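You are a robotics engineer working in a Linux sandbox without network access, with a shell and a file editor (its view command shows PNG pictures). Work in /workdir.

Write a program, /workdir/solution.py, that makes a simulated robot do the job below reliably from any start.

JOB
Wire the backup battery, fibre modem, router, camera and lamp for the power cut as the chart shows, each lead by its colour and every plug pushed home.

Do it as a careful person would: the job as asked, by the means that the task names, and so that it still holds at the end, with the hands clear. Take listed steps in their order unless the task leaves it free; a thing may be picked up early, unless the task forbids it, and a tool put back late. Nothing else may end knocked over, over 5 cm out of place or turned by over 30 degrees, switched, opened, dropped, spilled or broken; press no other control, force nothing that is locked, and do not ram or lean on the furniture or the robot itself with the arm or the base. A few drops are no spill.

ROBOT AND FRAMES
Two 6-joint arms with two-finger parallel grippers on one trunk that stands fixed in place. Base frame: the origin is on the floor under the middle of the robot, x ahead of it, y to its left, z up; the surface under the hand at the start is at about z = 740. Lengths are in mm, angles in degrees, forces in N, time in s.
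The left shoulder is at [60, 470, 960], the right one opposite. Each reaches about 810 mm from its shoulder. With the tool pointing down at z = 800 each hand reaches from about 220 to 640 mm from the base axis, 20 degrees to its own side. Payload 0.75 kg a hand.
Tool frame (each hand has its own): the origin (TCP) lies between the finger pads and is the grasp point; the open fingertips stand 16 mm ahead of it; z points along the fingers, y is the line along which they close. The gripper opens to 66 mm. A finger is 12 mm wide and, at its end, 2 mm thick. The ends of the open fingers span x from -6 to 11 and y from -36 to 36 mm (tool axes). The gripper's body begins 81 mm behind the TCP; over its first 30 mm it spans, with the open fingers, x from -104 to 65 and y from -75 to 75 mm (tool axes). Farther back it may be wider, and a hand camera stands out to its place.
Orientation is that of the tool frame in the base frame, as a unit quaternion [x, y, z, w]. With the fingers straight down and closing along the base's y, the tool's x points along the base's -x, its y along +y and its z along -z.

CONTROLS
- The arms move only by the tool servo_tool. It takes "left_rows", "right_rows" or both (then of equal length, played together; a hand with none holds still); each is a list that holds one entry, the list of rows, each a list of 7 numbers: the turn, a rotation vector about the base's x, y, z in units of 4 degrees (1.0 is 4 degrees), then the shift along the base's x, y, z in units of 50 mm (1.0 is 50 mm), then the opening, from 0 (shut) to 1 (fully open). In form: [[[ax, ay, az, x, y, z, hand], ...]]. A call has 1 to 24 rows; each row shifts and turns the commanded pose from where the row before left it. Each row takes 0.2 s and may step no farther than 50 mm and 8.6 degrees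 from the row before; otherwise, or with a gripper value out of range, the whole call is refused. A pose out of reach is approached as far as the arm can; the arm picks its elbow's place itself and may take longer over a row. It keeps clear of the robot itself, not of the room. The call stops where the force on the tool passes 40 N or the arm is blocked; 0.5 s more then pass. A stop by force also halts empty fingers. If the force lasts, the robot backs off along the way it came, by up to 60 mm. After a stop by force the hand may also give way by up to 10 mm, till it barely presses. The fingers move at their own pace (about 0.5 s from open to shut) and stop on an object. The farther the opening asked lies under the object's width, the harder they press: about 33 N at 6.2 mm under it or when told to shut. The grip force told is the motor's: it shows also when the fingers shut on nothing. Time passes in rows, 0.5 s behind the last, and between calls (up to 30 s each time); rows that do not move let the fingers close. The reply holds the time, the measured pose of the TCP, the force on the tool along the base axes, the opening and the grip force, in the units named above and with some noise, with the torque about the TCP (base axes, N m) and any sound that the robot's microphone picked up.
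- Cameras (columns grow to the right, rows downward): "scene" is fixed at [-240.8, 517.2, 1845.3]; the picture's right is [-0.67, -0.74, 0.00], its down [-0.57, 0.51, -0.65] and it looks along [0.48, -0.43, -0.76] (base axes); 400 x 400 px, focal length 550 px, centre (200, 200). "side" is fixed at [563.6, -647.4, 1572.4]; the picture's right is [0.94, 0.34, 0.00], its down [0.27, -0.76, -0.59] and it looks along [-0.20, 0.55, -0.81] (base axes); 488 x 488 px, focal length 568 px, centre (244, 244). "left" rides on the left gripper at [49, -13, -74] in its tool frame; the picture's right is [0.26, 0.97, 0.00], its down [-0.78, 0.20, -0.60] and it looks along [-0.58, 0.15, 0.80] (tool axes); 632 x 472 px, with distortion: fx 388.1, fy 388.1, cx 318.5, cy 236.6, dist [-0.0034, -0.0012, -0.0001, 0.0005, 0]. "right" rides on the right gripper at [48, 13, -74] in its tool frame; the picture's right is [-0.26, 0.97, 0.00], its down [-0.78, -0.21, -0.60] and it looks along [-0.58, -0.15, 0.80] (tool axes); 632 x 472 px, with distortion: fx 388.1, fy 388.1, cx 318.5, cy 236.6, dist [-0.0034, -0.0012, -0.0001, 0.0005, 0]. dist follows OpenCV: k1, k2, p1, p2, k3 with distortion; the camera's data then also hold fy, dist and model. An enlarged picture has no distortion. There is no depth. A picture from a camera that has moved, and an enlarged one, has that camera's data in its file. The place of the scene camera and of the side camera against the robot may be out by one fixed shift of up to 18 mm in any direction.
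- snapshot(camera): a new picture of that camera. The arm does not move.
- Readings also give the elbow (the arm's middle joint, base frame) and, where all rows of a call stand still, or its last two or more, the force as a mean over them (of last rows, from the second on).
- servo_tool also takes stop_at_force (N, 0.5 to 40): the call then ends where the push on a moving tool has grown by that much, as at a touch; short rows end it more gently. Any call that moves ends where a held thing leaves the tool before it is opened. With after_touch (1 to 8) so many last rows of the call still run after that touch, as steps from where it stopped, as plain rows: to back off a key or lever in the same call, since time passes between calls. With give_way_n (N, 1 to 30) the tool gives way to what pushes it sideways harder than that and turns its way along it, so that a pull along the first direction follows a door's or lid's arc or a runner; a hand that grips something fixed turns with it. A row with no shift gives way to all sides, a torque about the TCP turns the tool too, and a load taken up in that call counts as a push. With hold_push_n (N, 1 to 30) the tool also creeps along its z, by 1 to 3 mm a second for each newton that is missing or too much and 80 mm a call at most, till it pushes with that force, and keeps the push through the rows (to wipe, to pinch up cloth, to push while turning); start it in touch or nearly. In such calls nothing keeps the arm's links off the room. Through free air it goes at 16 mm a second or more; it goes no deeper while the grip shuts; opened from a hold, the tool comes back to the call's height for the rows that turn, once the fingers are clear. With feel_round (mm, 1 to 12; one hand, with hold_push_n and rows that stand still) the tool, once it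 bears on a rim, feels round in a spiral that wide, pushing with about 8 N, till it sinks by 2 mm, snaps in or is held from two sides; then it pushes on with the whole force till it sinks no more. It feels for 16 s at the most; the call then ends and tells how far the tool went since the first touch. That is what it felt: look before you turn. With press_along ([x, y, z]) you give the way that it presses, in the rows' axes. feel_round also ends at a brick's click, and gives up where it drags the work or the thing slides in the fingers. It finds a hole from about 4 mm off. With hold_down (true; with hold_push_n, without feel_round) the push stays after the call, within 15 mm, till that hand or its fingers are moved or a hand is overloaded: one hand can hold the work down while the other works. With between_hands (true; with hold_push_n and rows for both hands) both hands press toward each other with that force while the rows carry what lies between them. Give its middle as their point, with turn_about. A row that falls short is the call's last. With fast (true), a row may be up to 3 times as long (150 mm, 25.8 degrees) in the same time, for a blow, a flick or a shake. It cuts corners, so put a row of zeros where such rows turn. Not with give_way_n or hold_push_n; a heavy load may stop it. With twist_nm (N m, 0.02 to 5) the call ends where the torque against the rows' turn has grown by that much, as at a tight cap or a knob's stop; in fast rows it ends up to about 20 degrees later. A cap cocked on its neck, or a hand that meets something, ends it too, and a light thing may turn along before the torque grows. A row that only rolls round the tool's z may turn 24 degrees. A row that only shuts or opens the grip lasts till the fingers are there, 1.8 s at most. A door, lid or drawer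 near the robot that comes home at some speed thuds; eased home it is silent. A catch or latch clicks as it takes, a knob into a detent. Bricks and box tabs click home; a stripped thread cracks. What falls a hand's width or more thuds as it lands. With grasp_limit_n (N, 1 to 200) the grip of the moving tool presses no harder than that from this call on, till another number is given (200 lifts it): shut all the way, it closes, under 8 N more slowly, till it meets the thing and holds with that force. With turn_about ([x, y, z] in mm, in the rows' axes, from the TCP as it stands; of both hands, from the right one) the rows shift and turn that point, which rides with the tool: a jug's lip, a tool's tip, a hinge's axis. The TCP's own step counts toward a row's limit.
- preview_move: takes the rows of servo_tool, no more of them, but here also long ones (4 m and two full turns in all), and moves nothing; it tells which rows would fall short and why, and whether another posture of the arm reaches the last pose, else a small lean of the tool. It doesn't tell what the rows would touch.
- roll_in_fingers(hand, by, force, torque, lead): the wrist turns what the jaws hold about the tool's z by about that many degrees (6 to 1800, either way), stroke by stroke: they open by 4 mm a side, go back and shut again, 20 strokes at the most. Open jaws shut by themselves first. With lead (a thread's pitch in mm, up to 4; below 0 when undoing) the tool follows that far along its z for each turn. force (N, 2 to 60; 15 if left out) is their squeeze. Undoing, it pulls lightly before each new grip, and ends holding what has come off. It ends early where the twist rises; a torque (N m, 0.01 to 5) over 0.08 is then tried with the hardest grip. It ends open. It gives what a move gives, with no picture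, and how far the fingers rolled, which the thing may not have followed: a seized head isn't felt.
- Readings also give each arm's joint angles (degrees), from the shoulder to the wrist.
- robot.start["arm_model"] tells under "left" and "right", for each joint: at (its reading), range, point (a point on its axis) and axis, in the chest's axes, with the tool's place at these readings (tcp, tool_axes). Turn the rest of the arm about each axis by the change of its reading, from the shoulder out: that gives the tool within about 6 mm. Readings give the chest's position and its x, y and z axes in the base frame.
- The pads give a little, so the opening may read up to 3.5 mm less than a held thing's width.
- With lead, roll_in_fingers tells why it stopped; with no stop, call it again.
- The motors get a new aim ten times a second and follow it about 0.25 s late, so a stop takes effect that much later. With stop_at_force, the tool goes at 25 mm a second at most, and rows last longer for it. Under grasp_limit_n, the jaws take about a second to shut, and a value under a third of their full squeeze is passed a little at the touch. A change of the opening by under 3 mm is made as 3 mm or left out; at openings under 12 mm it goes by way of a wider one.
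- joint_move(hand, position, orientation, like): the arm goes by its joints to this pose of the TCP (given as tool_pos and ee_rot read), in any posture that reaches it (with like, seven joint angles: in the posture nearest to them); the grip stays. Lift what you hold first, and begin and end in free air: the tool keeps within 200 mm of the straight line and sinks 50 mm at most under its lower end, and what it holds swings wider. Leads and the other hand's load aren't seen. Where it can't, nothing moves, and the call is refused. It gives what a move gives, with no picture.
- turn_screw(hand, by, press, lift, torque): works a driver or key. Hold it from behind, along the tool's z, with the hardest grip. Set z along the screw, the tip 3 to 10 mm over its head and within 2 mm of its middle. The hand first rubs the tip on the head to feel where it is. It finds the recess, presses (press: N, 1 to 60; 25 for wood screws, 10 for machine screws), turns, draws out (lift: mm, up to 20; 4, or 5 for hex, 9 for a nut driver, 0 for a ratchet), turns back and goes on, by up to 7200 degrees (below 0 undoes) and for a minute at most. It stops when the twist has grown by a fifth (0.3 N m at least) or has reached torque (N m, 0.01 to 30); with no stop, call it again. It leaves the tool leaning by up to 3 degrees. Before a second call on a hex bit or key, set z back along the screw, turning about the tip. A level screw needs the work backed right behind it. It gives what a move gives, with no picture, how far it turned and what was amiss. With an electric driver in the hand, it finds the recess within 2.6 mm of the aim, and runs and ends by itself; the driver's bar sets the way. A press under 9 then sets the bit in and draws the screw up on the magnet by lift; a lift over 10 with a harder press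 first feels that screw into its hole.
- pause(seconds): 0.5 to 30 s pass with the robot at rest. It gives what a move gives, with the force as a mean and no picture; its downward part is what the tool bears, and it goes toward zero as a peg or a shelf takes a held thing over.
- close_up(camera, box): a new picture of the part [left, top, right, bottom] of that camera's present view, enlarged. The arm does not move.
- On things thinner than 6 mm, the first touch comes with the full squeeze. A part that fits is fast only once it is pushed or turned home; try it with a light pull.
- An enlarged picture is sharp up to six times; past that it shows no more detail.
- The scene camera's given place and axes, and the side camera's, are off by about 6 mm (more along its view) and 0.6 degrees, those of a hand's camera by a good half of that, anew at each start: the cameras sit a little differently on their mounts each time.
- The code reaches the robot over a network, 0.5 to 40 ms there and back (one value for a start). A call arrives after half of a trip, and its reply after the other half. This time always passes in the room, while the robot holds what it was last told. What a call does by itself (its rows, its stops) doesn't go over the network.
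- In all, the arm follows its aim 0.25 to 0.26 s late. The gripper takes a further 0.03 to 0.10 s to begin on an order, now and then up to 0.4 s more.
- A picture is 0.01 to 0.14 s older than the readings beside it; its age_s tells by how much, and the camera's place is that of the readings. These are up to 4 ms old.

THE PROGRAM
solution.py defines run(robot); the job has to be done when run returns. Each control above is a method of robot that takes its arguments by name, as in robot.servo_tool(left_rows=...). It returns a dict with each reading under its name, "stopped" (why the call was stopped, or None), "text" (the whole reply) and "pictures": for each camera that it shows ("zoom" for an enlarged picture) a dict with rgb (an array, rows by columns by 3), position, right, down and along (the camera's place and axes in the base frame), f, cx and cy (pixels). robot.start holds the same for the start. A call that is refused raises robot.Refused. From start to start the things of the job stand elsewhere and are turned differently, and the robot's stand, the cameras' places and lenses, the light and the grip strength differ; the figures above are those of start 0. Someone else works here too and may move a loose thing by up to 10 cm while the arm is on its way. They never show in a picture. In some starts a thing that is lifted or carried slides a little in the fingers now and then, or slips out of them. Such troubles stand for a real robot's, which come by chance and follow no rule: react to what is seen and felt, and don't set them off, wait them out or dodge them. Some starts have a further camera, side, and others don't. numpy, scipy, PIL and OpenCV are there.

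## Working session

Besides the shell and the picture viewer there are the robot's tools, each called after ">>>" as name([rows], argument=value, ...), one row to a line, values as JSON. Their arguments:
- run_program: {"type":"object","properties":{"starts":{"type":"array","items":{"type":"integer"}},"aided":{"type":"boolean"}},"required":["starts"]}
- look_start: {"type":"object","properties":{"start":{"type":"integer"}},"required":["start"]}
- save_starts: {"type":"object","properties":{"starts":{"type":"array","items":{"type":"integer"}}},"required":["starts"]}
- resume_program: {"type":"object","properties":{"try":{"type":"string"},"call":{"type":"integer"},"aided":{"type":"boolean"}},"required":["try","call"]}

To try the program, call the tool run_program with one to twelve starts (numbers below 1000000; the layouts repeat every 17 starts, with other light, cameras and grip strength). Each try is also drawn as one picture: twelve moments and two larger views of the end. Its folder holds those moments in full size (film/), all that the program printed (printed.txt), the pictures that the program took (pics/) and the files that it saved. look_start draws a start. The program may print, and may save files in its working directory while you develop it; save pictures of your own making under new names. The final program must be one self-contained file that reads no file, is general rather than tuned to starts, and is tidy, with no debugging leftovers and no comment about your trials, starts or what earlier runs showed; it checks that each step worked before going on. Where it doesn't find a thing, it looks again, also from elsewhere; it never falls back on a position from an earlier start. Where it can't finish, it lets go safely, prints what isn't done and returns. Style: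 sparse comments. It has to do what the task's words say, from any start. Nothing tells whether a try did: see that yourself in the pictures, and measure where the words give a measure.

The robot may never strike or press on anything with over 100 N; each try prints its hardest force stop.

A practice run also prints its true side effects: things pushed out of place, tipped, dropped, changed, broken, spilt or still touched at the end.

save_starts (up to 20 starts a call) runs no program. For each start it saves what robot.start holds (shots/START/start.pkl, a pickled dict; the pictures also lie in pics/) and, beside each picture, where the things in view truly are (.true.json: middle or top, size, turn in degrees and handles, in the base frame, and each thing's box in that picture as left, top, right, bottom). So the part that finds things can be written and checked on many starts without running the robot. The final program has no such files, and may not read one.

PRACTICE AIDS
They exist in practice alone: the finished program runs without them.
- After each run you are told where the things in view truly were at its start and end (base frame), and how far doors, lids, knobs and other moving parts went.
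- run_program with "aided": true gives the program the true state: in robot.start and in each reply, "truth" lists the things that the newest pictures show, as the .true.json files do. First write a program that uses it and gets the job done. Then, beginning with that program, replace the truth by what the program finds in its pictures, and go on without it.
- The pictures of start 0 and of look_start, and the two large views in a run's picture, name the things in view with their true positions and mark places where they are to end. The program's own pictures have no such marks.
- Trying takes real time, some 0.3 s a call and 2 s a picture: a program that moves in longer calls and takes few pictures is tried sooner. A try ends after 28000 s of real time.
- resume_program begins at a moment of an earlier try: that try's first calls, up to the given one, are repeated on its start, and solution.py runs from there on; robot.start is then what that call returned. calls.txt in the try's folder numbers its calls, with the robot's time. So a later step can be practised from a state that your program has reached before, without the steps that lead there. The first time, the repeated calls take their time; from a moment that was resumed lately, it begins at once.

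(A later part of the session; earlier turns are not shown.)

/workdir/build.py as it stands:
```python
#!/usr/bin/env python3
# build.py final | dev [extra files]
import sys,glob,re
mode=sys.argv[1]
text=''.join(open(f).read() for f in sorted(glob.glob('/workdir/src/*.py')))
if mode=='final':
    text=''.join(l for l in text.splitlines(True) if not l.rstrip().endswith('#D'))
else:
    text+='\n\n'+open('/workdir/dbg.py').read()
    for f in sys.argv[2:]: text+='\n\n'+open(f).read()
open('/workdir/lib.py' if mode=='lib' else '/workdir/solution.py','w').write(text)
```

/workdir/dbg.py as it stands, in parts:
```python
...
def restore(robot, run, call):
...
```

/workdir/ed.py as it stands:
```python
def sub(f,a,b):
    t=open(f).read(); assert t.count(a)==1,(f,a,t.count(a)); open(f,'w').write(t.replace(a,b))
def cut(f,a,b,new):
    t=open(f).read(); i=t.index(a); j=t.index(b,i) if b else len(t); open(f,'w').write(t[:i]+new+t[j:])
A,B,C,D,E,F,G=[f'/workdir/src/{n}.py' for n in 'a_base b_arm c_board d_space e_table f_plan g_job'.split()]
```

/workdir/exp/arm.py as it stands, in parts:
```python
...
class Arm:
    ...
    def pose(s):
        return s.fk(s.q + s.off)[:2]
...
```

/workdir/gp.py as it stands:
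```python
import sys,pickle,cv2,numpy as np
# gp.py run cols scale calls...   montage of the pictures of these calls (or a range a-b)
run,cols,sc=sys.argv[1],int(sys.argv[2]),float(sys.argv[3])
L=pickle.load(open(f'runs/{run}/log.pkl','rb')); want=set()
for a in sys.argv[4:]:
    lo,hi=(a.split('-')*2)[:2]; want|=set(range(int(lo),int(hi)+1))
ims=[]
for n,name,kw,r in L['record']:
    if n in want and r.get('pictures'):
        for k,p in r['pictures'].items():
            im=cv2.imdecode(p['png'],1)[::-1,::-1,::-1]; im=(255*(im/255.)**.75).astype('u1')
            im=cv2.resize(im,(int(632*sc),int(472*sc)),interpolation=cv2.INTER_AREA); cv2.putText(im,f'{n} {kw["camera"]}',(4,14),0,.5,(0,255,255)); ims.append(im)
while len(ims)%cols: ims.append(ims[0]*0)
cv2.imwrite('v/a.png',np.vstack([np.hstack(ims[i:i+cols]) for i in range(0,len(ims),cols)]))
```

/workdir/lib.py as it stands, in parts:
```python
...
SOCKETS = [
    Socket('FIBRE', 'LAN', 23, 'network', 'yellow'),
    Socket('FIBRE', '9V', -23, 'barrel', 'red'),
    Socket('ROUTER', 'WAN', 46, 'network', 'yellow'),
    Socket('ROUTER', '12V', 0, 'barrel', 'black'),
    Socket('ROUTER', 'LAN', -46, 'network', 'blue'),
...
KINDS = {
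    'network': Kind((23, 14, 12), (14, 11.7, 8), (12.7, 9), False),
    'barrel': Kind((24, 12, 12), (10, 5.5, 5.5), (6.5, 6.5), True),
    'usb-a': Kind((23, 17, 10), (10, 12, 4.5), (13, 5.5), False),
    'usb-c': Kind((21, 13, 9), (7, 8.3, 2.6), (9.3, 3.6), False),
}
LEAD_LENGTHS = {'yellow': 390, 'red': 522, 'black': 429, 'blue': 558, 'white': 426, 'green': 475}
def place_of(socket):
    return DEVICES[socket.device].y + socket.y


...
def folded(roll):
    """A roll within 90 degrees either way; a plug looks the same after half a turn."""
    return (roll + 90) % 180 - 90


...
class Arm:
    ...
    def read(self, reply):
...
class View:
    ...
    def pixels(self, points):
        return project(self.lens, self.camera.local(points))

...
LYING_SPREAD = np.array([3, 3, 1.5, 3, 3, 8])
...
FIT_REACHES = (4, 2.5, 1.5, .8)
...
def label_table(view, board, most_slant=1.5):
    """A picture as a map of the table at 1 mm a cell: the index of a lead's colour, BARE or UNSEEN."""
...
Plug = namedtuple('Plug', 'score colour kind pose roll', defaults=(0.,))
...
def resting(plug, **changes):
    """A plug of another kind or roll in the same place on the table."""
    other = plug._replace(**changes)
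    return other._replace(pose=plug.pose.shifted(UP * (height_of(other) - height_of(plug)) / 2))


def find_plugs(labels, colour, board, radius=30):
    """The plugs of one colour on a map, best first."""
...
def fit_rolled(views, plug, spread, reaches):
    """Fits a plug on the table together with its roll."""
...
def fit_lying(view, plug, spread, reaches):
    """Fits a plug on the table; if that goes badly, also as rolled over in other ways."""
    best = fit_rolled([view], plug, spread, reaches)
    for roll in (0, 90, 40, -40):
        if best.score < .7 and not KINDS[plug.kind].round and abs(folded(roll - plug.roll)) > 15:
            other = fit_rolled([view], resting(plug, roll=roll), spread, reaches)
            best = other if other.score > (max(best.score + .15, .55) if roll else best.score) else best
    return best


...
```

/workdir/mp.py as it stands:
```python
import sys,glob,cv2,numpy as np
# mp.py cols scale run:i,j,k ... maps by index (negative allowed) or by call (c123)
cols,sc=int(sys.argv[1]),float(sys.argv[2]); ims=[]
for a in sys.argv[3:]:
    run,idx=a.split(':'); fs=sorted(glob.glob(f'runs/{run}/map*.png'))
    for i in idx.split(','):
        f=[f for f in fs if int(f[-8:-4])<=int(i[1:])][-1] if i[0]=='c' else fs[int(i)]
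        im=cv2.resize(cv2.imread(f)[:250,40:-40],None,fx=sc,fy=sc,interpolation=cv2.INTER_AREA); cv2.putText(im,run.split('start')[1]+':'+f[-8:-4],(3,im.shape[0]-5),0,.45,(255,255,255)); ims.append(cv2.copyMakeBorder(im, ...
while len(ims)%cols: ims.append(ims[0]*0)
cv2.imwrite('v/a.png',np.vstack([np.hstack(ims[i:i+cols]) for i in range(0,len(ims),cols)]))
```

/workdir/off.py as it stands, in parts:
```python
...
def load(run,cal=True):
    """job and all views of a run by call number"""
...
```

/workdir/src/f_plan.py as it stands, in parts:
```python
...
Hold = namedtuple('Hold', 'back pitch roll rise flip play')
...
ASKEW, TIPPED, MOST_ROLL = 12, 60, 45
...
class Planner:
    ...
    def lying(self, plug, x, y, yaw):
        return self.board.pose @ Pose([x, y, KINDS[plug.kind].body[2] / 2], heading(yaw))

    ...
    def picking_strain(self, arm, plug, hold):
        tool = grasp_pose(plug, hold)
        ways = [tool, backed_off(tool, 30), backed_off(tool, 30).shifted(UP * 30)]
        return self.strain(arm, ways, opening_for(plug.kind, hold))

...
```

View /workdir/v/b.png

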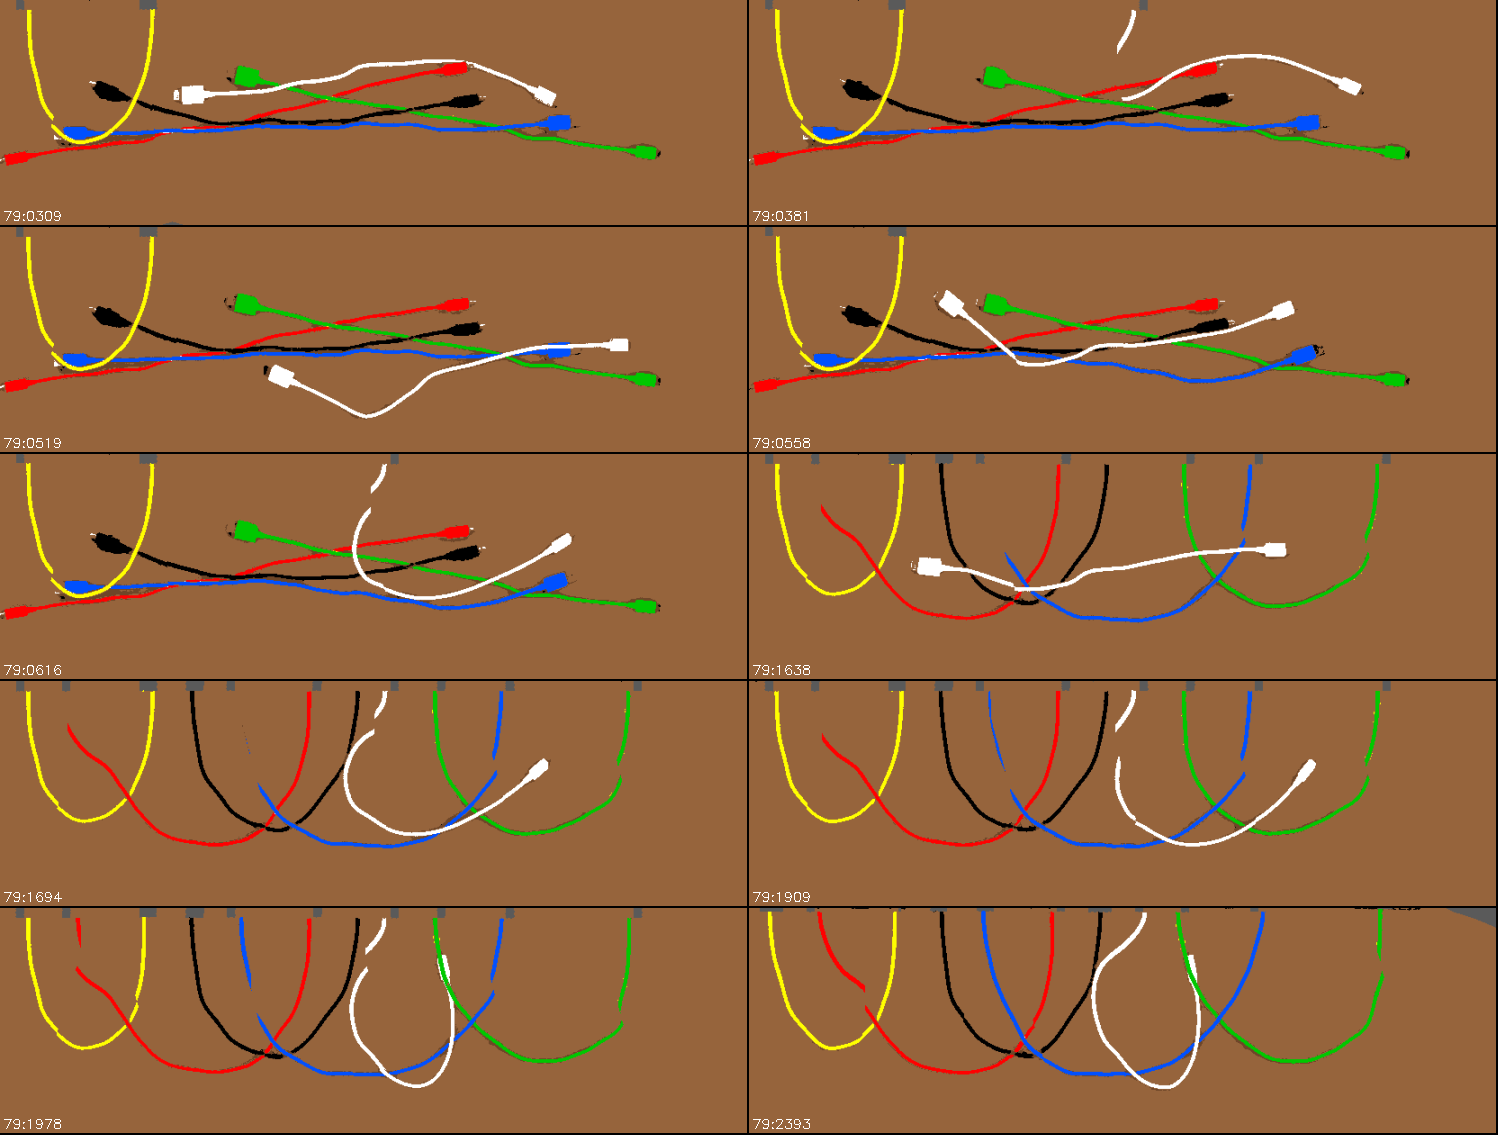

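View /workdir/v/a.png

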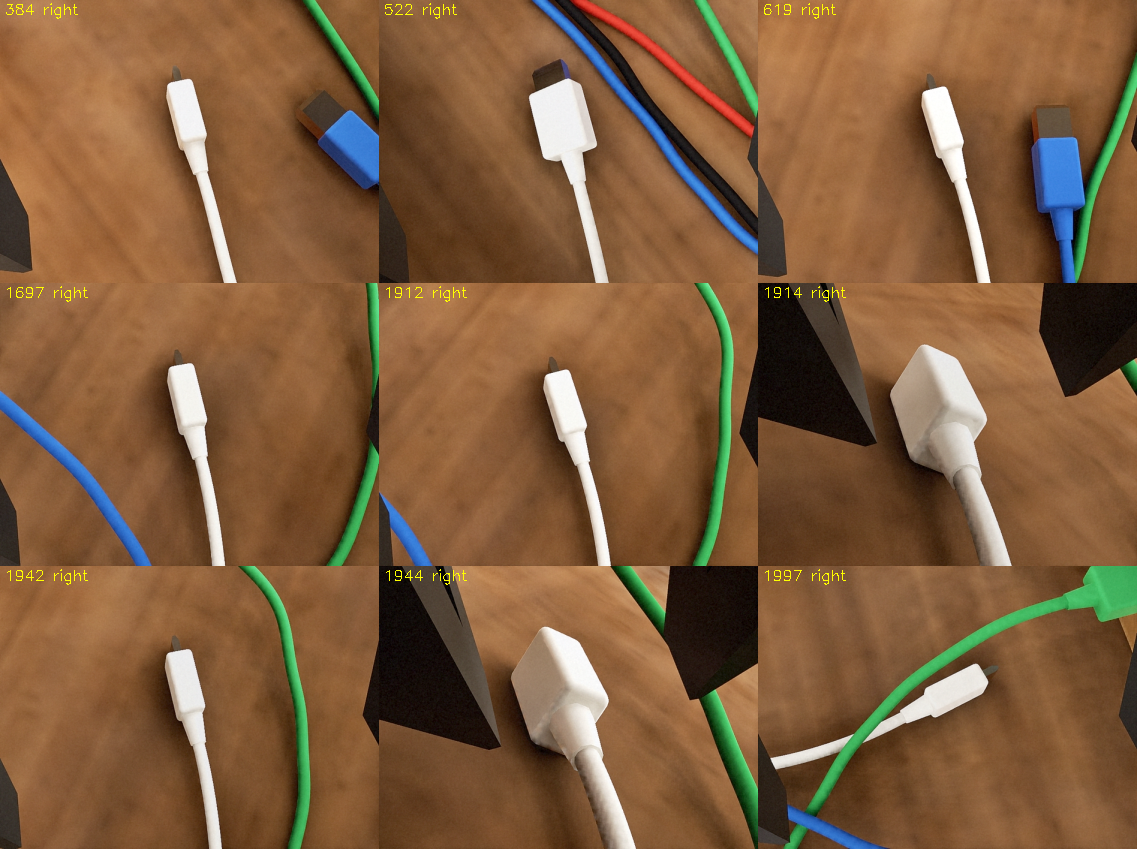

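```bash
cd /workdir && grep -E '^PLAN|dangle|TROUBLE' runs/067_start79/dbg.txt | sed -E "s/Socket\(device='([A-Z]+)', label='[^']*', y=-?[0-9]+, kind='[a-z-]+', colour='([a-z]+)'\)/\1 \2/" | awk '/^PLAN/{p=($4=="white")} p' | cut -c1-140 | head -64; python3 mp.py 2 0.8 067_start79:c89,c208,c264,c309,c1582,c1844,c2069,c2266 067_start89:c405,c463,c600,c647
```

```text
PLAN 266 BACKUP white 28 right (12, 10, -15, 0.7, 0, 6) [-110.  166.    5.] [-110. -260.    5.] LAY
   dangle [-140.   57.  170.] 90 20 (0, 0, 0, 0)
   dangle [-140.   57.  291.] 90 45 (0, 0, 0, 0)
   dangle [-140.   57.  431.] 90 60 (0, 0, 0, 0)
   dangle [-110. -260.  431.] 90 70 (0, 0, 0, 0)
   dangle [-110. -237.  375.] 90 70 (0, 0, 0, 0)
   dangle [-110. -127.  333.] 90 55 (0, 0, 0, 0)
   dangle [-110.  -24.  256.] 90 40 (0, 0, 0, 0)
   dangle [-110.   52.  157.] 90 22 (0, 0, 0, 0)
PLAN 313 BACKUP white 2 right (12, 25, 0, 0.7, 0, 6) None
TROUBLE 384 there is no room to take the white plug
TROUBLE 403 there is no room to take the white plug
TROUBLE 422 there is no room to take the white plug
TROUBLE 441 there is no room to take the white plug
PLAN 463 BACKUP white 20 right (12, 25, 0, 0.7, 0, 6) UNPLUG [-170.   86.    5.] [-130. -340.    5.]
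   dangle [-140.  -65.  170.] 14 20 (0, 0, 0, 0)
   dangle [-140.  -65.  291.] 36 45 (0, 0, 0, 0)
   dangle [-140.  -65.  431.] 54 60 (0, 0, 0, 0)
   dangle [-130. -340.  431.] 90 70 (0, 0, -15, -30)
   dangle [-132. -317.  375.] 90 70 (0, 0, 0, -30)
   dangle [-142. -207.  333.] 90 55 (0, 0, 0, 0)
   dangle [-152. -105.  256.] 90 40 (0, 0, 0, 0)
   dangle [-159.  -29.  157.] 90 22 (0, 0, 0, 0)
PLAN 522 BACKUP white 5 right (12, 25, 0, 0.7, 0, 3) None
PLAN 524 BACKUP white 19 right (30, 10, 0, 0.3, 0, 6) [-85. 160.   5.]
PLAN 561 BACKUP white 5 right (12, 25, 0, 0.7, 0, 3) None
PLAN 563 BACKUP white 5 right (12, 25, 0, 0.7, 0, 3) None
TROUBLE 619 there is no room to take the white plug
TROUBLE 637 there is no room to take the white plug
TROUBLE 655 there is no room to take the white plug
PLAN 1582 BACKUP white 18 right (12, 25, 0, 0.7, 0, 6) UNPLUG [-130.  186.    5.] [-110. -240.    5.]
   dangle [-140.  -65.  170.] 14 20 (0, 0, 0, 0)
   dangle [-140.  -65.  291.] 36 45 (0, 0, 0, 0)
   dangle [-140.  -65.  431.] 54 60 (0, 0, 0, 0)
   dangle [-110. -240.  431.] 90 70 (0, 0, 0, 0)
   dangle [-111. -217.  375.] 90 70 (0, 0, 0, 0)
   dangle [-116. -107.  333.] 90 55 (0, 0, 0, 0)
   dangle [-121.   -4.  256.] 90 40 (0, 0, 0, 0)
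   dangle [-125.   72.  157.] 90 22 (0, 0, 0, 0)
PLAN 1642 BACKUP white 2 right (12, 25, 0, 0.7, 0, 6) None
TROUBLE 1697 there is no room to take the white plug
TROUBLE 1715 there is no room to take the white plug
TROUBLE 1733 there is no room to take the white plug
TROUBLE 1751 there is no room to take the white plug
PLAN 1789 BACKUP white 29 right (12, 25, 0, 0.7, 0, 6) UNPLUG [-130.  186.    5.] [-110. -240.    5.]
   dangle [-140.  -65.  170.] 14 20 (0, 0, 0, 0)
   dangle [-140.  -65.  291.] 36 45 (0, 0, 0, 0)
   dangle [-140.  -65.  431.] 54 60 (0, 0, 0, 0)
   dangle [-110. -240.  431.] 90 70 (0, 0, 0, 0)
   dangle [-111. -217.  375.] 90 70 (0, 0, 0, 0)
   dangle [-116. -107.  333.] 90 55 (0, 0, 0, 0)
   dangle [-121.   -4.  256.] 90 40 (0, 0, 0, 0)
   dangle [-125.   72.  157.] 90 22 (0, 0, 0, 0)
PLAN 1848 BACKUP white 2 right (12, 25, 0, 0.7, 0, 6) None
PLAN 1912 CAMERA white 48 right (31, 30, -40, 0.3, 0, 3) [-70.  -60.    4.5]
TROUBLE 1922 the fingers did not shut on the sides of the white plug
PLAN 1942 CAMERA white 60 right (31, 30, -40, 0.3, 0, 3) [-70.  -60.    4.5]
TROUBLE 1978 no loose plug can be taken
TROUBLE 1997 there is no room to take the white plug
PLAN 2012 BACKUP white 18 right (12, 25, 0, 0.7, 0, 6) UNPLUG [-130.  186.    5.] [-110. -240.    5.]
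   dangle [-140.  -65.  170.] 14 20 (0, 0, 0, 0)
   dangle [-140.  -65.  291.] 36 45 (0, 0, 0, 0)
   dangle [-140.  -65.  431.] 54 60 (0, 0, 0, 0)
   dangle [-110. -240.  431.] 90 70 (0, 0, 0, 0)
```

View /workdir/v/a.png

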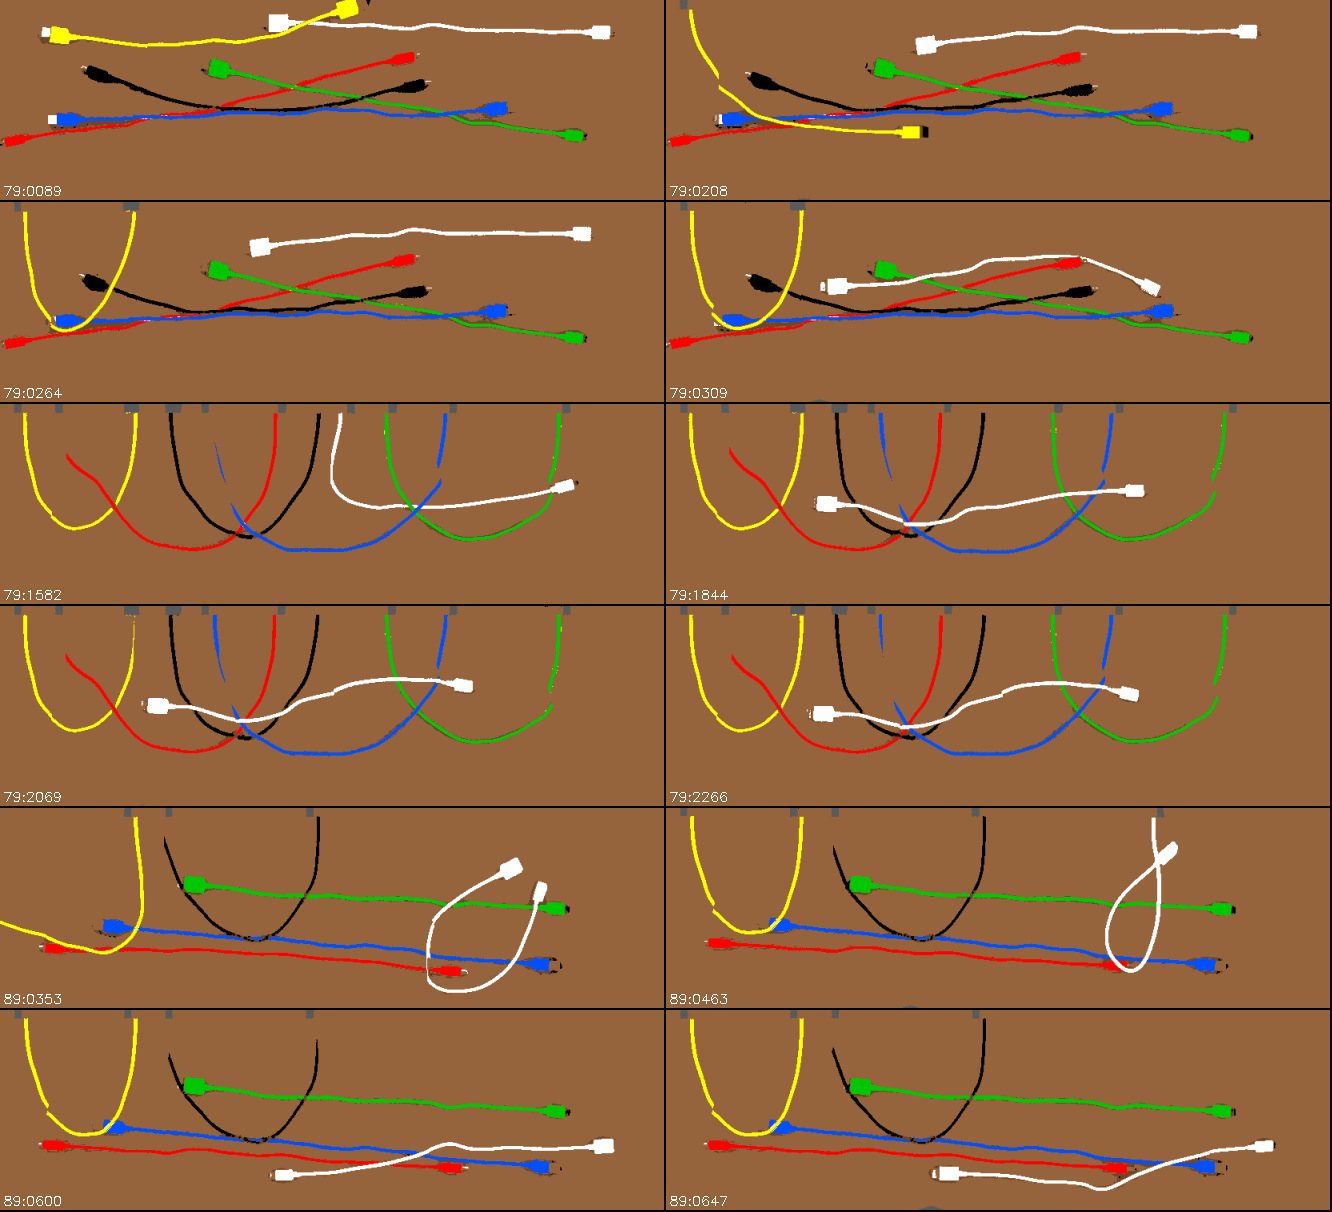

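```bash
cd /workdir && cat > t71.py <<'E'
import re,glob,numpy as np
from lib import SOCKETS,place_of,LEAD_LENGTHS
rows=[]
for d in sorted(glob.glob('runs/033_start*')+glob.glob('runs/046_start*')+glob.glob('runs/067_start*')):
    L=open(d+'/dbg.txt').read().split('\n'); first=None; state={}
    for i,l in enumerate(L):
        m=re.match(r"PLAN (\d+) Socket\(device='(\w+)', label='([^']*)'.*colour='(\w+)'\)(.*)",l)
        if m:
            cur=[s for s in SOCKETS if (s.device,s.label)==(m[2],m[3])][0]
            if 'UNPLUG' in l: state.pop(m[4],None)
        if 'heard: snap' in l:
            state[cur.colour]=[cur,False] if cur.colour not in state or state[cur.colour][0]==cur else None
            if state[cur.colour] is None: state[cur.colour]=[cur,True]
        m=re.match(r"   lead (\w+) (\d+) \[\(([\d.]+), '([\w-]+)', (-?[\d.]+), (-?[\d.]+), (-?\d+)\)\]",l)
        if m and m[1] in state and not state[m[1]][1] and m[4]!='barrel':
            s=state[m[1]][0]; state[m[1]][1]=True
            roll=None; fits=[]
            for k in L[i+1:i+80]:
                if k.startswith(('CHECKPOINT','   at grasp','TROUBLE')): break
                f=re.match(r"   fit \d+ v1 (\w+) ([\w-]+) ([\d.]+) \[.*\] (-?\d+)",k)
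                if f and f[1]==m[1]: fits.append((float(f[3]),int(f[4])))
            if fits:
                roll=max(fits)[1]
                rows.append((m[1],m[4],round(LEAD_LENGTHS[m[1]]-np.hypot(float(m[5]),float(m[6])-place_of(s))),roll,int(m[7]),d[-2:]))
for c,k in sorted({r[:2] for r in rows}):
    print(c,k,' '.join(f'{r[2]}'+(f'({r[3]}!{r[5]})' if abs(r[3])>12 else '') for r in sorted((r for r in rows if r[:2]==(c,k)),key=lambda r:r[2])))
E
timeout 200 python3 t71.py
```

```text
blue network 51 52 52 54 57 57 57 60 61 64 68 71 72 72 75 77 80 80 82 82 83(90!76) 84(37!87) 86 95 96 110 115 126(90!76) 127 127 133 139 145 206 316 319 402(90!74)
green usb-a 37 71
green usb-c 87 110 117 118 119 119 120 120 123 123 123 128 138 140 141 142 142 151 151 153 154 158 158 160 162 166 169 178 183 188(29!55) 190 203(25!61) 203 218 238(25!61) 342
white usb-a 52 54 54 54 59 64 67 67 76 83 85 85 98 98 103 127 339 367(90!89)
white usb-c 56 68 70 79 80 84 91 91 95 112 113 115 116 131 142 147 155 163(90!79) 186 186 204(90!79) 211(-89!79) 229(-89!79) 230(90!79) 235(90!79)
yellow network 42 48 49 49 52 53 53 54 54(90!67) 54 55 59 69 70 70 70 74 74 76 77 78 79 79 79 79 80 81 83 91 97 134 135 143 145 146 147 165
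```

```bash
cd /workdir && grep -v '^   fit' runs/067_start83/dbg.txt | sed -n '/^PLAN 683/,/^CHECKPOINT 7[3-9]/p;/^PLAN 946/,/^PLAN 9[6-9]/p' | cut -c1-260 | head -60; python3 mp.py 2 0.8 067_start83:c683,c730,c946,c990,c1076,c1138 067_start87:c634,c673,c710,c747,c801,c850; ls runs/067_start83/film
```

```text
PLAN 683 Socket(device='LAMP', label='5V', y=0, kind='usb-c', colour='green') 18 right (12, 30, 0, 0.7, 0, 6) None
   at grasp [ 0.4   1.46 -1.28] [-0.86  0.86  0.42]
   grip 11.9 13
   plug at [-153.25 -360.37    4.36] in hand [-7.21 -0.   21.8 ]
  NOTE 695 1179.7 stopped in row 6 (right hand): the held thing left the tool; the commanded pose is now the measured one ['heard: thud', 'stopped in row 6 (right hand): the held thing left the tool; the commanded pose is now the measured one']
TROUBLE 695 the right arm was held up: stopped in row 6 (right hand): the held thing left the tool; the commanded pose is now the measured one
   resync [ 0.06 -0.03 -1.28  0.15  0.5   0.35] [-0.03 -0.41 -0.88 -0.06  0.19  0.02] [ 0.03  1.01 -0.02  0.06 -0.19 -0.02]
CHECKPOINT 713
   lead green 1 [(0.92, 'usb-c', -153.0, -373.0, -48)]
PLAN 716 Socket(device='LAMP', label='5V', y=0, kind='usb-c', colour='green') 26 right (9, 40, 0, 0.7, 0, 6) None
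   at grasp [-0.03  0.17 -0.64] [-0.63  0.67  0.72]
   grip 11.8 13
   plug at [-153.02 -374.3     4.43] in hand [-3.7  -0.   21.76]
   held 0.98 [-0.63 -0.19 -0.28] [0.89 1.66 0.53]
   socket [ 0.   -0.49  0.06] 11.8
CHECKPOINT 733
PLAN 946 Socket(device='ROUTER', label='LAN', y=-46, kind='network', colour='blue') 15 right (12, 30, 15, 0.7, 0, 6) [-218.85  175.7     6.  ] [-160. -380.    6.] LAY
   at grasp [-0.57 -0.84 -0.83] [-0.33  0.22  0.05]
  NOTE 956 1586.8 stopped in row 1 (right hand): the force on the tool passed its limit at 40 N (the readings are from after the stop); the commanded pose is now the measured one ['stopped in row 1 (right hand): the force on the tool passed its limit at 40 N (
TROUBLE 956 the right arm was held up: stopped in row 1 (right hand): the force on the tool passed its limit at 40 N (the readings are from after the stop); the commanded pose is now the measured one
   resync [ 0.02 -1.59  2.85  0.69 -2.79 -0.06] [ 0.02 -0.45 -0.94  0.05  0.22  0.01] [-0.02  1.05  0.04 -0.05 -0.22 -0.01]
CHECKPOINT 974
   lead blue 1 [(0.51, 'network', -253.0, -334.0, -90)]
PLAN 977 Socket(device='CAMERA', label='LAN', y=23, kind='network', colour='blue') 36 right (12, 10, -15, 0.7, 0, 6) [-208.85  175.7     6.  ] [-190. -380.    6.] LAY
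00_0s.png
01_62s.png
02_110s.png
03_192s.png
04_307s.png
05_472s.png
06_653s.png
07_892s.png
08_1099s.png
09_1356s.png
10_1584s.png
11_1866s.png
```

View /workdir/v/a.png

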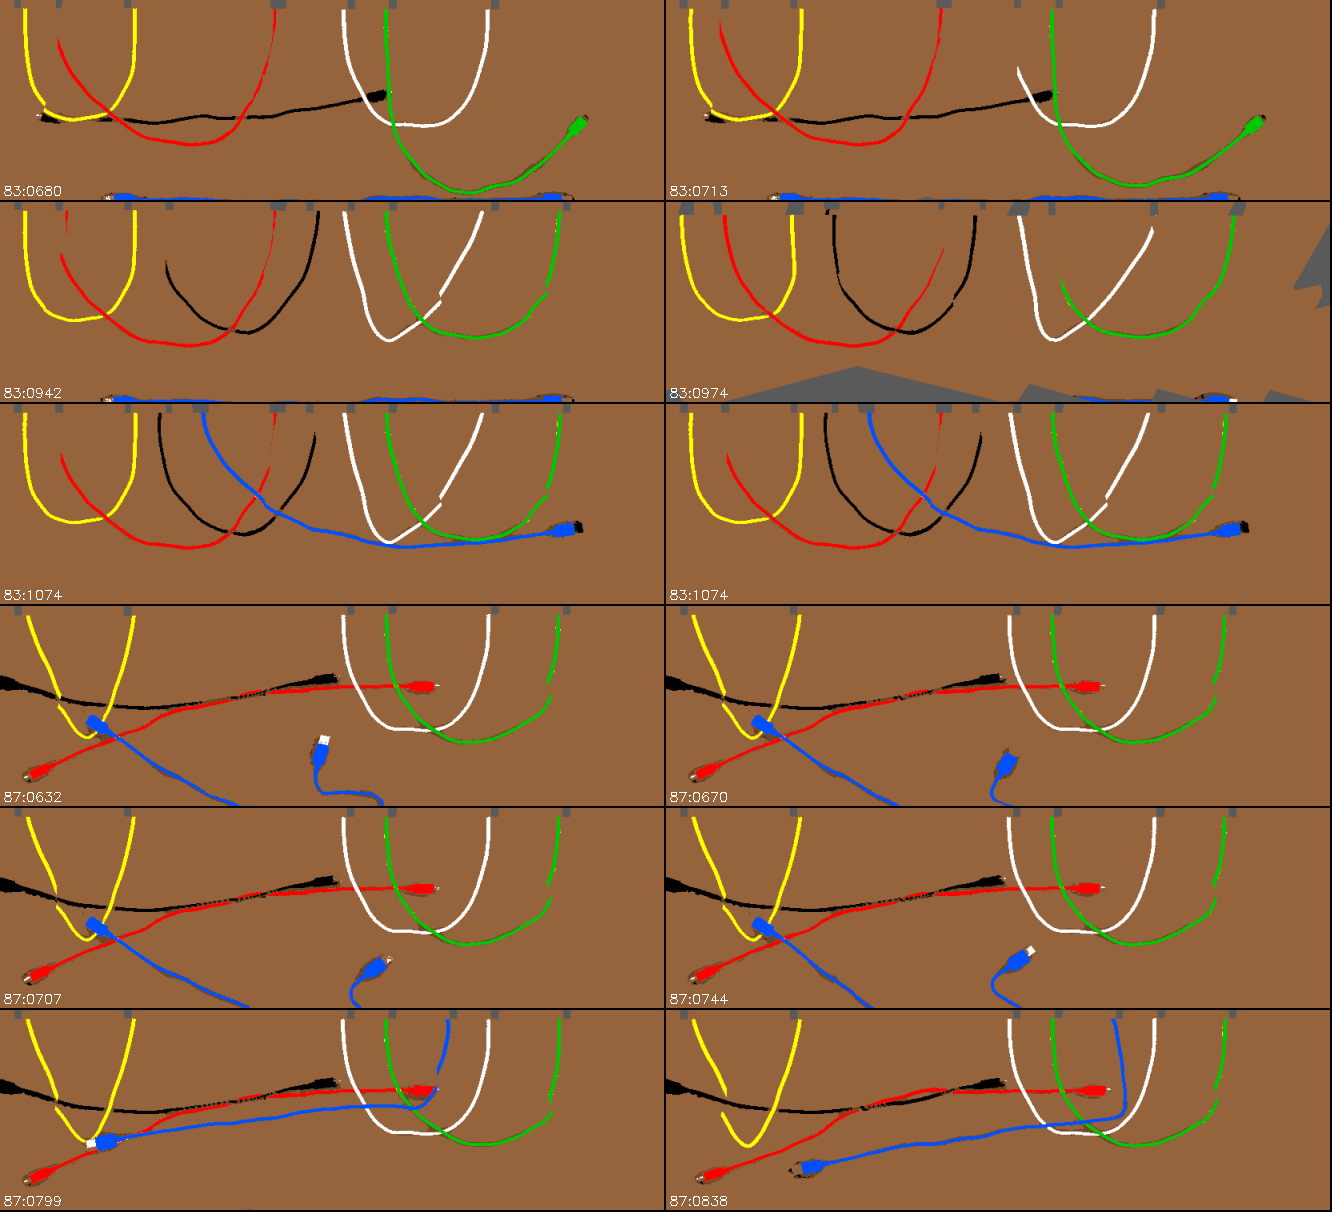

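```bash
cd /workdir && cat off.py | head -40; cat > t72.py <<'E'
import pickle,numpy as np
np.set_printoptions(precision=1,suppress=True,linewidth=200)
L=pickle.load(open('runs/067_start83/log.pkl','rb'))
for c,n,kw,r in L['record']:
    if 946<=c<=958 or 690<=c<=696: print(c,n,r.get('right_tool_pos'),r.get('right_wrist_force'),r.get('right_gripper_width'),r.get('right_grasp_force'),r.get('right_joint angles'))
E
python3 t72.py; python3 gp.py 067_start83 2 .7 946 948 977 979
```

```text
from lib import *
import lib
class FR:
    def __init__(s,st): s.start=st
def load(run,cal=True):
    """job and all views of a run by call number"""
    L=pickle.load(open(f'runs/{run}/log.pkl','rb')); job=Job(FR(L['start']))
    if cal:
        C=pickle.load(open(f'runs/{run}/cal.pkl','rb')); job.board.set_state(C['state'])
        for a,e in zip(job.arms,C['errors']): a.set_errors(e)
    V={}
    import glob
    files=sorted(f for f in glob.glob(f'runs/{run}/pics/*.png') if not os.path.basename(f).startswith('000'))
    for n,name,kw,r in L['record']:
        if 'left_tool_pos' in r:
            for a in job.arms: a.read(r)
        if name in('snapshot','close_up') and kw['camera'] in('left','right'):
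            a=job.arms[kw['camera']=='right']; key='zoom' if name=='close_up' else a.side
            p=dict(r['pictures'][key]); p['rgb']=cv2.imdecode(p['png'],1) if 'png' in p else cv2.imread(files.pop(0))[...,::-1]
            V[n]=View(a,p); V[n].call=n; V[n].width=a.width; V[n].truth=r.get('truth')
    return job,V,L
690 servo_tool [331.4, -447.9, 765.8] [-3.3, 0.2, 4.2] 25.3 0.0 [29.9, 20.4, 0.0, 148.6, -88.8, 35.4, 157.4]
691 servo_tool [333.4, -447.5, 763.4] [-4.0, -0.5, 6.9] 25.1 0.0 [29.6, 21.1, 0.0, 148.2, -89.5, 35.4, 158.1]
692 servo_tool [333.7, -447.3, 763.3] [-7.2, 1.4, 10.4] 24.6 0.1 [29.6, 21.1, 0.0, 148.2, -89.7, 35.3, 158.2]
693 servo_tool [335.2, -447.0, 763.3] [-4.6, 1.1, 7.2] 11.9 33.2 [29.5, 21.2, 0.0, 148.1, -90.2, 35.2, 158.3]
694 servo_tool [321.4, -435.8, 817.8] [-1.5, -0.7, -5.2] 11.9 32.8 [33.8, 6.3, 0.0, 149.3, -67.7, 39.2, 135.9]
695 servo_tool [324.8, -435.9, 878.7] [0.4, -0.5, -0.4] 0.0 25.9 [32.4, -8.1, 0.0, 146.4, -51.7, 46.1, 111.1]
696 servo_tool [324.8, -435.9, 878.7] [-1.0, 0.0, 0.5] 14.0 0.0 [32.4, -8.0, 0.0, 146.4, -51.7, 46.1, 111.1]
946 close_up None None None None None
947 servo_tool [250.4, 93.1, 782.3] [2.4, 4.8, 0.8] 25.5 0.1 [62.4, 49.8, 0.0, 72.9, 42.2, 43.4, -50.7]
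948 close_up None None None None None
949 servo_tool [247.9, 97.7, 780.2] [-2.3, -3.6, 2.9] 25.5 0.0 [62.7, 50.2, 0.0, 73.1, 44.5, 42.1, -52.5]
950 servo_tool [244.6, 99.6, 769.6] [-3.6, -9.8, 4.0] 25.5 0.0 [63.1, 51.7, 0.0, 72.3, 44.5, 41.8, -52.5]
951 servo_tool [245.1, 104.2, 767.5] [-4.4, -11.4, 3.1] 25.5 0.0 [63.2, 52.6, 0.0, 70.9, 44.4, 41.9, -52.2]
952 servo_tool [243.6, 106.4, 764.2] [-5.7, -11.1, 3.5] 25.5 0.1 [63.5, 53.4, 0.0, 70.1, 44.3, 41.9, -51.9]
953 servo_tool [244.6, 109.2, 763.4] [-5.4, -11.6, 3.8] 25.5 0.0 [63.5, 53.9, 0.0, 69.2, 44.0, 42.0, -51.5]
954 servo_tool [244.3, 109.1, 760.4] [-4.2, -12.3, 5.4] 25.5 0.1 [63.6, 54.2, 0.0, 69.1, 44.0, 41.9, -51.5]
955 servo_tool [244.5, 110.3, 760.6] [-4.4, -12.7, 5.2] 25.5 0.1 [63.6, 54.4, 0.0, 68.8, 44.0, 41.9, -51.5]
956 servo_tool [242.7, 112.8, 762.0] [-0.9, 0.0, 0.2] 12.9 33.1 [63.8, 54.4, 0.0, 68.6, 44.3, 41.8, -51.5]
957 servo_tool [242.1, 111.6, 762.2] [-2.7, -5.3, 0.1] 26.9 0.0 [63.8, 54.4, 0.0, 68.5, 44.3, 42.3, -51.5]
958 servo_tool [252.3, 89.3, 789.2] [4.6, 11.1, -4.9] 26.9 0.1 [61.6, 48.6, 0.0, 74.3, 44.3, 43.9, -52.6]
```

View /workdir/v/a.png

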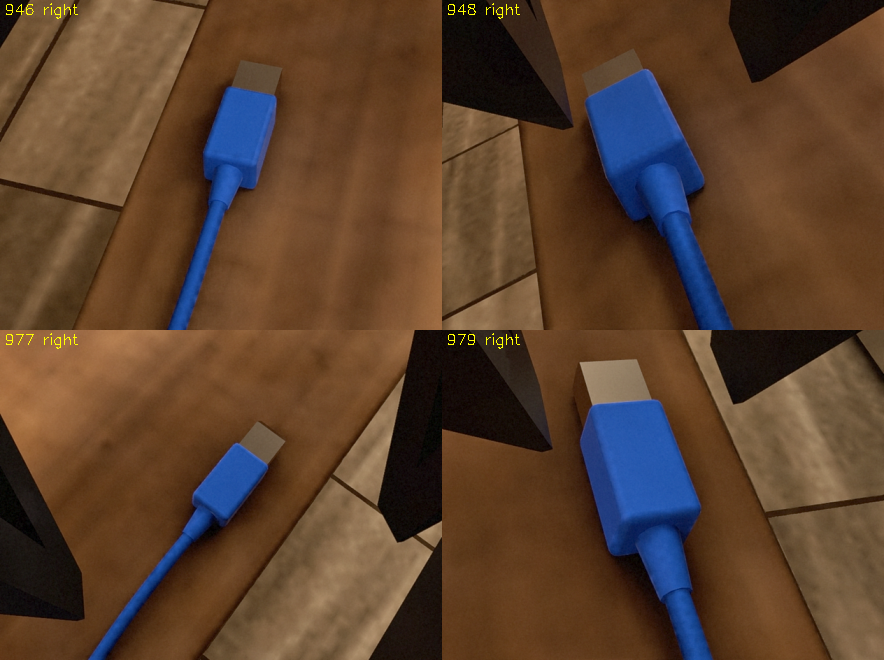

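```bash
cd /workdir && cat > t73.py <<'E'
from off import *
import io,contextlib
lib.show_fit=lambda *a:None
for a in sys.argv[1:]:
    run,calls=a.split(':'); job,V,L=load(run)
    for c in calls.split(','):
        colour,c=c.split('@'); v=V[int(c)]
        found=find_plugs(label_table(v,job.board,2.5),colour,job.board)
        centre=v.camera.p+0
        p=min(found,key=lambda f:np.linalg.norm(v.pixels(f.pose([-12,0,0]))-np.array(v.rgb.shape[1::-1])/2))
        out=[]
        for roll in (0,90,40,-40,65,-65):
            f=fit_rolled([v],resting(p,roll=roll),LYING_SPREAD,(6,*FIT_REACHES)); out.append(f'{roll}>{f.roll:.0f}:{f.score:.2f}')
        print(run[-2:],c,p.kind,'  '.join(out))
    del job,V,L
E
timeout 550 python3 t73.py 067_start87:blue@634,blue@636,blue@673,blue@710,blue@747,blue@801,blue@803 067_start86:green@804 067_start79:white@522,white@561,white@384,white@1914; grep -E "ROLL|^PLAN" runs/046_start76/dbg.txt | sed -E "s/Socket\(device='([A-Z]+)', label='[^']*', y=-?[0-9]+, kind='[a-z-]+', colour='([a-z]+)'\)/\1 \2/" | tail -32 | cut -c1-110
```

```text
87 634 network 0>6:0.57  90>-66:0.68  40>51:0.80  -40>-27:0.83  65>52:0.80  -65>-67:0.69
87 636 network 0>5:0.40  90>-64:0.60  40>51:0.81  -40>-24:1.00  65>52:0.81  -65>-66:0.53
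87 673 network 0>4:0.56  90>-67:0.69  40>52:0.82  -40>-26:0.82  65>53:0.79  -65>-68:0.68
87 710 network 0>4:0.52  90>-67:0.71  40>52:0.85  -40>-27:0.83  65>52:0.84  -65>-68:0.71
87 747 network 0>2:0.50  90>-63:0.70  40>47:0.83  -40>-31:0.85  65>47:0.81  -65>-64:0.72
87 801 network 0>-1:0.48  90>62:0.69  40>35:0.82  -40>-43:0.84  65>60:0.71  -65>-44:0.84
87 803 network 0>-0:0.29  90>-82:0.43  40>42:0.41  -40>-37:0.38  65>43:0.45  -65>-57:0.12
86 804 usb-a 0>-2:0.65  90>59:0.85  40>40:0.83  -40>-22:0.75  65>58:0.78  -65>-60:0.41
79 522 usb-a 0>2:0.45  90>-74:0.30  40>22:0.73  -40>-33:0.82  65>51:0.37  -65>-37:0.79
79 561 usb-a 0>4:0.48  90>-78:0.31  40>24:0.64  -40>-27:0.79  65>53:0.39  -65>-45:0.67
79 384 usb-c 0>-1:0.46  90>-89:0.87  40>72:0.74  -40>-39:0.34  65>72:0.73  -65>-89:0.93
PLAN 532 BACKUP red 20 right (12, 10, 0, 0.7, 0, 6) [-182.68  127.37    6.  ] [-170. -380.    6.] LAY
PLAN 579 BACKUP red 22 right (42, 10, 0, 0, 0, 6) [-175. -380.    6.]
PLAN 617 BACKUP red 2 right (12, 25, 0, 0.7, 0, 6) None
PLAN 688 FIBRE red 2 left (12, 25, 0, 0.7, 0, 6) None
PLAN 746 BACKUP green 43 right (42, 10, 0, 0, 0, 6) [-210.   55.    5.] [-170. -420.    5.] LAY
PLAN 796 BACKUP green 33 right (31, 20, 40, 0.3, 0, 3) [-100.  100.    5.]
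   ROLL -88 -45
PLAN 838 BACKUP green 23 right (30, 10, 0, 0.3, 0, 6) [-70. 100.   5.]
   ROLL 43 0
PLAN 840 BACKUP green 10 right (12, 25, 0, 0.7, 0, 6) None
PLAN 897 LAMP green 11 right (12, 35, 0, 0.7, 0, 6) None
PLAN 954 ROUTER blue 18 left (12, 25, 0, 0.7, 0, 6) None
PLAN 1044 CAMERA blue 20 right (5, 30, 0, 0.7, 180, 6) [-190. -300.    6.]
PLAN 1080 ROUTER blue 47 left (12, 25, 0, 0.7, 0, 6) UNPLUG [-162.32  -42.63    6.  ] [-200.  360.    6.]
PLAN 1140 ROUTER blue 53 left (31, 20, 40, 0.3, 0, 3) [-70. 100.   6.]
   ROLL 88 -45
PLAN 1160 ROUTER blue 57 left (31, 30, 40, 0.3, 0, 3) [-70.  80.   6.]
   ROLL 88 -45
PLAN 1179 CAMERA blue 8 right (9, 25, 0, 0.7, 0, 6) None
PLAN 1211 CAMERA blue 60 right (5, 30, 0, 0.7, 0, 6) [-214.68  127.37    6.  ] [-180. -420.    6.] LAY
PLAN 1213 CAMERA blue 31 right (31, 20, 30, 0.3, 0, 6) [ -70. -160.    6.]
   ROLL 86 -45
PLAN 1266 CAMERA blue 70 right (5, 30, 0, 0.7, 0, 6) [-214.68  127.37    6.  ] [-180. -420.    6.] LAY
PLAN 1268 CAMERA blue 43 right (31, 20, 30, 0.3, 0, 6) [ -70. -180.    6.]
   ROLL 85 -45
PLAN 1309 CAMERA blue 37 right (31, 40, -20, 0.3, 0, 6) [-100. -160.    6.]
   ROLL -64 44
PLAN 1311 CAMERA blue 23 right (16, 15, 0, 0.7, 0, 3) None
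   ROLL 58 None
PLAN 1371 ROUTER blue 62 left (31, 20, 40, 0.3, 0, 3) [-70. 100.   6.]
   ROLL 89 -45
PLAN 1412 ROUTER blue 2 left (12, 25, 0, 0.7, 0, 6) NoneTraceback (most recent call last):
  File "/workdir/t73.py", line 10, in <module>
    p=min(found,key=lambda f:np.linalg.norm(v.pixels(f.pose([-12,0,0]))-np.array(v.rgb.shape[1::-1])/2))
ValueError: min() iterable argument is empty
```

```bash
cd /workdir && cat > e2.py <<'E'
from ed import *
sub(E,"""    \"\"\"Fits a plug on the table; if that goes badly, also as rolled over in other ways.\"\"\"
    best = fit_rolled([view], plug, spread, reaches)
    for roll in (0, 90, 40, -40):
        if best.score < .7 and not KINDS[plug.kind].round and abs(folded(roll - plug.roll)) > 15:
            other = fit_rolled([view], resting(plug, roll=roll), spread, reaches)
            best = other if other.score > (max(best.score + .15, .55) if roll else best.score) else best
""","""    \"\"\"Fits a plug on the table. Unless it plainly lies flat, other rolls are tried, as their outlines are much alike.\"\"\"
    best = fit_rolled([view], plug, spread, reaches)
    for roll in (0, 90, 40, -40):
        enough, margin = (.7, .15) if abs(best.roll) < ASKEW else (.92, .04)
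        if best.score < enough and not KINDS[plug.kind].round and abs(folded(roll - plug.roll)) > 15:
            other = fit_rolled([view], resting(plug, roll=roll), spread, reaches)
            best = other if other.score > (max(best.score + margin, .55) if roll else best.score) else best
""")
E
PYTHONPATH=/workdir python3 e2.py && ./build.py lib && cat > t74.py <<'E'
from off import *
class R:
    start=None; calls=0
for run,c in (('067_start79',381),('067_start89',463),('067_start80',None)):
    if c is None: c=int([l.split()[1] for l in open(f'runs/{run}/dbg.txt') if l.startswith('CHECK')][0])
    job,_=restore(R(),run,c); pl=job.planner; B=job.board.pose; print(run,B.p)
    plug=Plug(1,'white','usb-c',None)
    for arm in job.arms:
      for roll in (-45,45,-30,30):
        lines=[]
        for x in (-70,-115,-160):
            s=''
            for y in range(360,-401,-40):
                ok=[yaw for yaw in range(-90,91,30) if any(pl.picking_strain(arm,plug._replace(pose=pl.lying(plug,x,y,yaw)),Hold(30,p,roll,2+p/8,0,3))<8 for p in (10,30))]
                s+=str(len(ok)) if ok else '.'
            lines.append(s)
        print(arm.side[0],f'{roll:4d}','  '.join(lines))
E
timeout 550 python3 t74.py
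```

```text
067_start79 [ 441.66 -144.    736.34]
l  -45 54333332332.........  43221222222.........  33233322222.........
l   45 34332111111.........  221.................  33..................
l  -30 43334444321.........  54433555442.........  33333333322.........
l   30 55544322221.........  66554332111.........  3333................
r  -45 .1111112334333333322  .........12333233332  .........13323333333
r   45 .232232333333333211.  1223321112333332....  .2223333323333322.1.
r  -30 .1222244455545554442  .1112334566655443333  ........333333333333
r   30 .1234444222222442311  .244553334344544432.  .233333333333333321.
067_start89 [484.86 -46.1  737.75]
l  -45 6534444332332.......  5444344332342.......  44344322242221......
l   45 4443443221111.......  3334332111111.......  443321..............
l  -30 4332234444321.......  6433334555442.......  56554434455431......
l   30 4555544333221.......  6556654432221.......  56677743211111......
r  -45 ....1112223445444443  ....1111123334444433  ...........124444334
r   45 ....2322244444432111  ...13424444334431111  ...22222233333332.1.
r  -30 ....1223344454455443  ....1222344566556544  ...11122233666555554
r   30 ....1234443222331311  ...13445543333345431  ...13456443355555421
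067_start80 [534.75   5.71 739.47]
l  -45 7644445432233.......  75555566533332......  555555555443431.....
l   45 5544344332221.......  65444443322211......  55544333211111......
l  -30 5432333454332.......  55333345555431......  66454444666443......
l   30 4444454433221.......  55565544433221......  77767754433221......
r  -45 ......12223334444444  .....112223344444554  .....111111233435555
r   45 ......23222355442222  .....234333666542222  .....233345555543121
r  -30 ......12233443444444  .....122333445556555  .....122334457766665
r   30 ......233445433211..  .....12455554333421.  .....144665444445332
```

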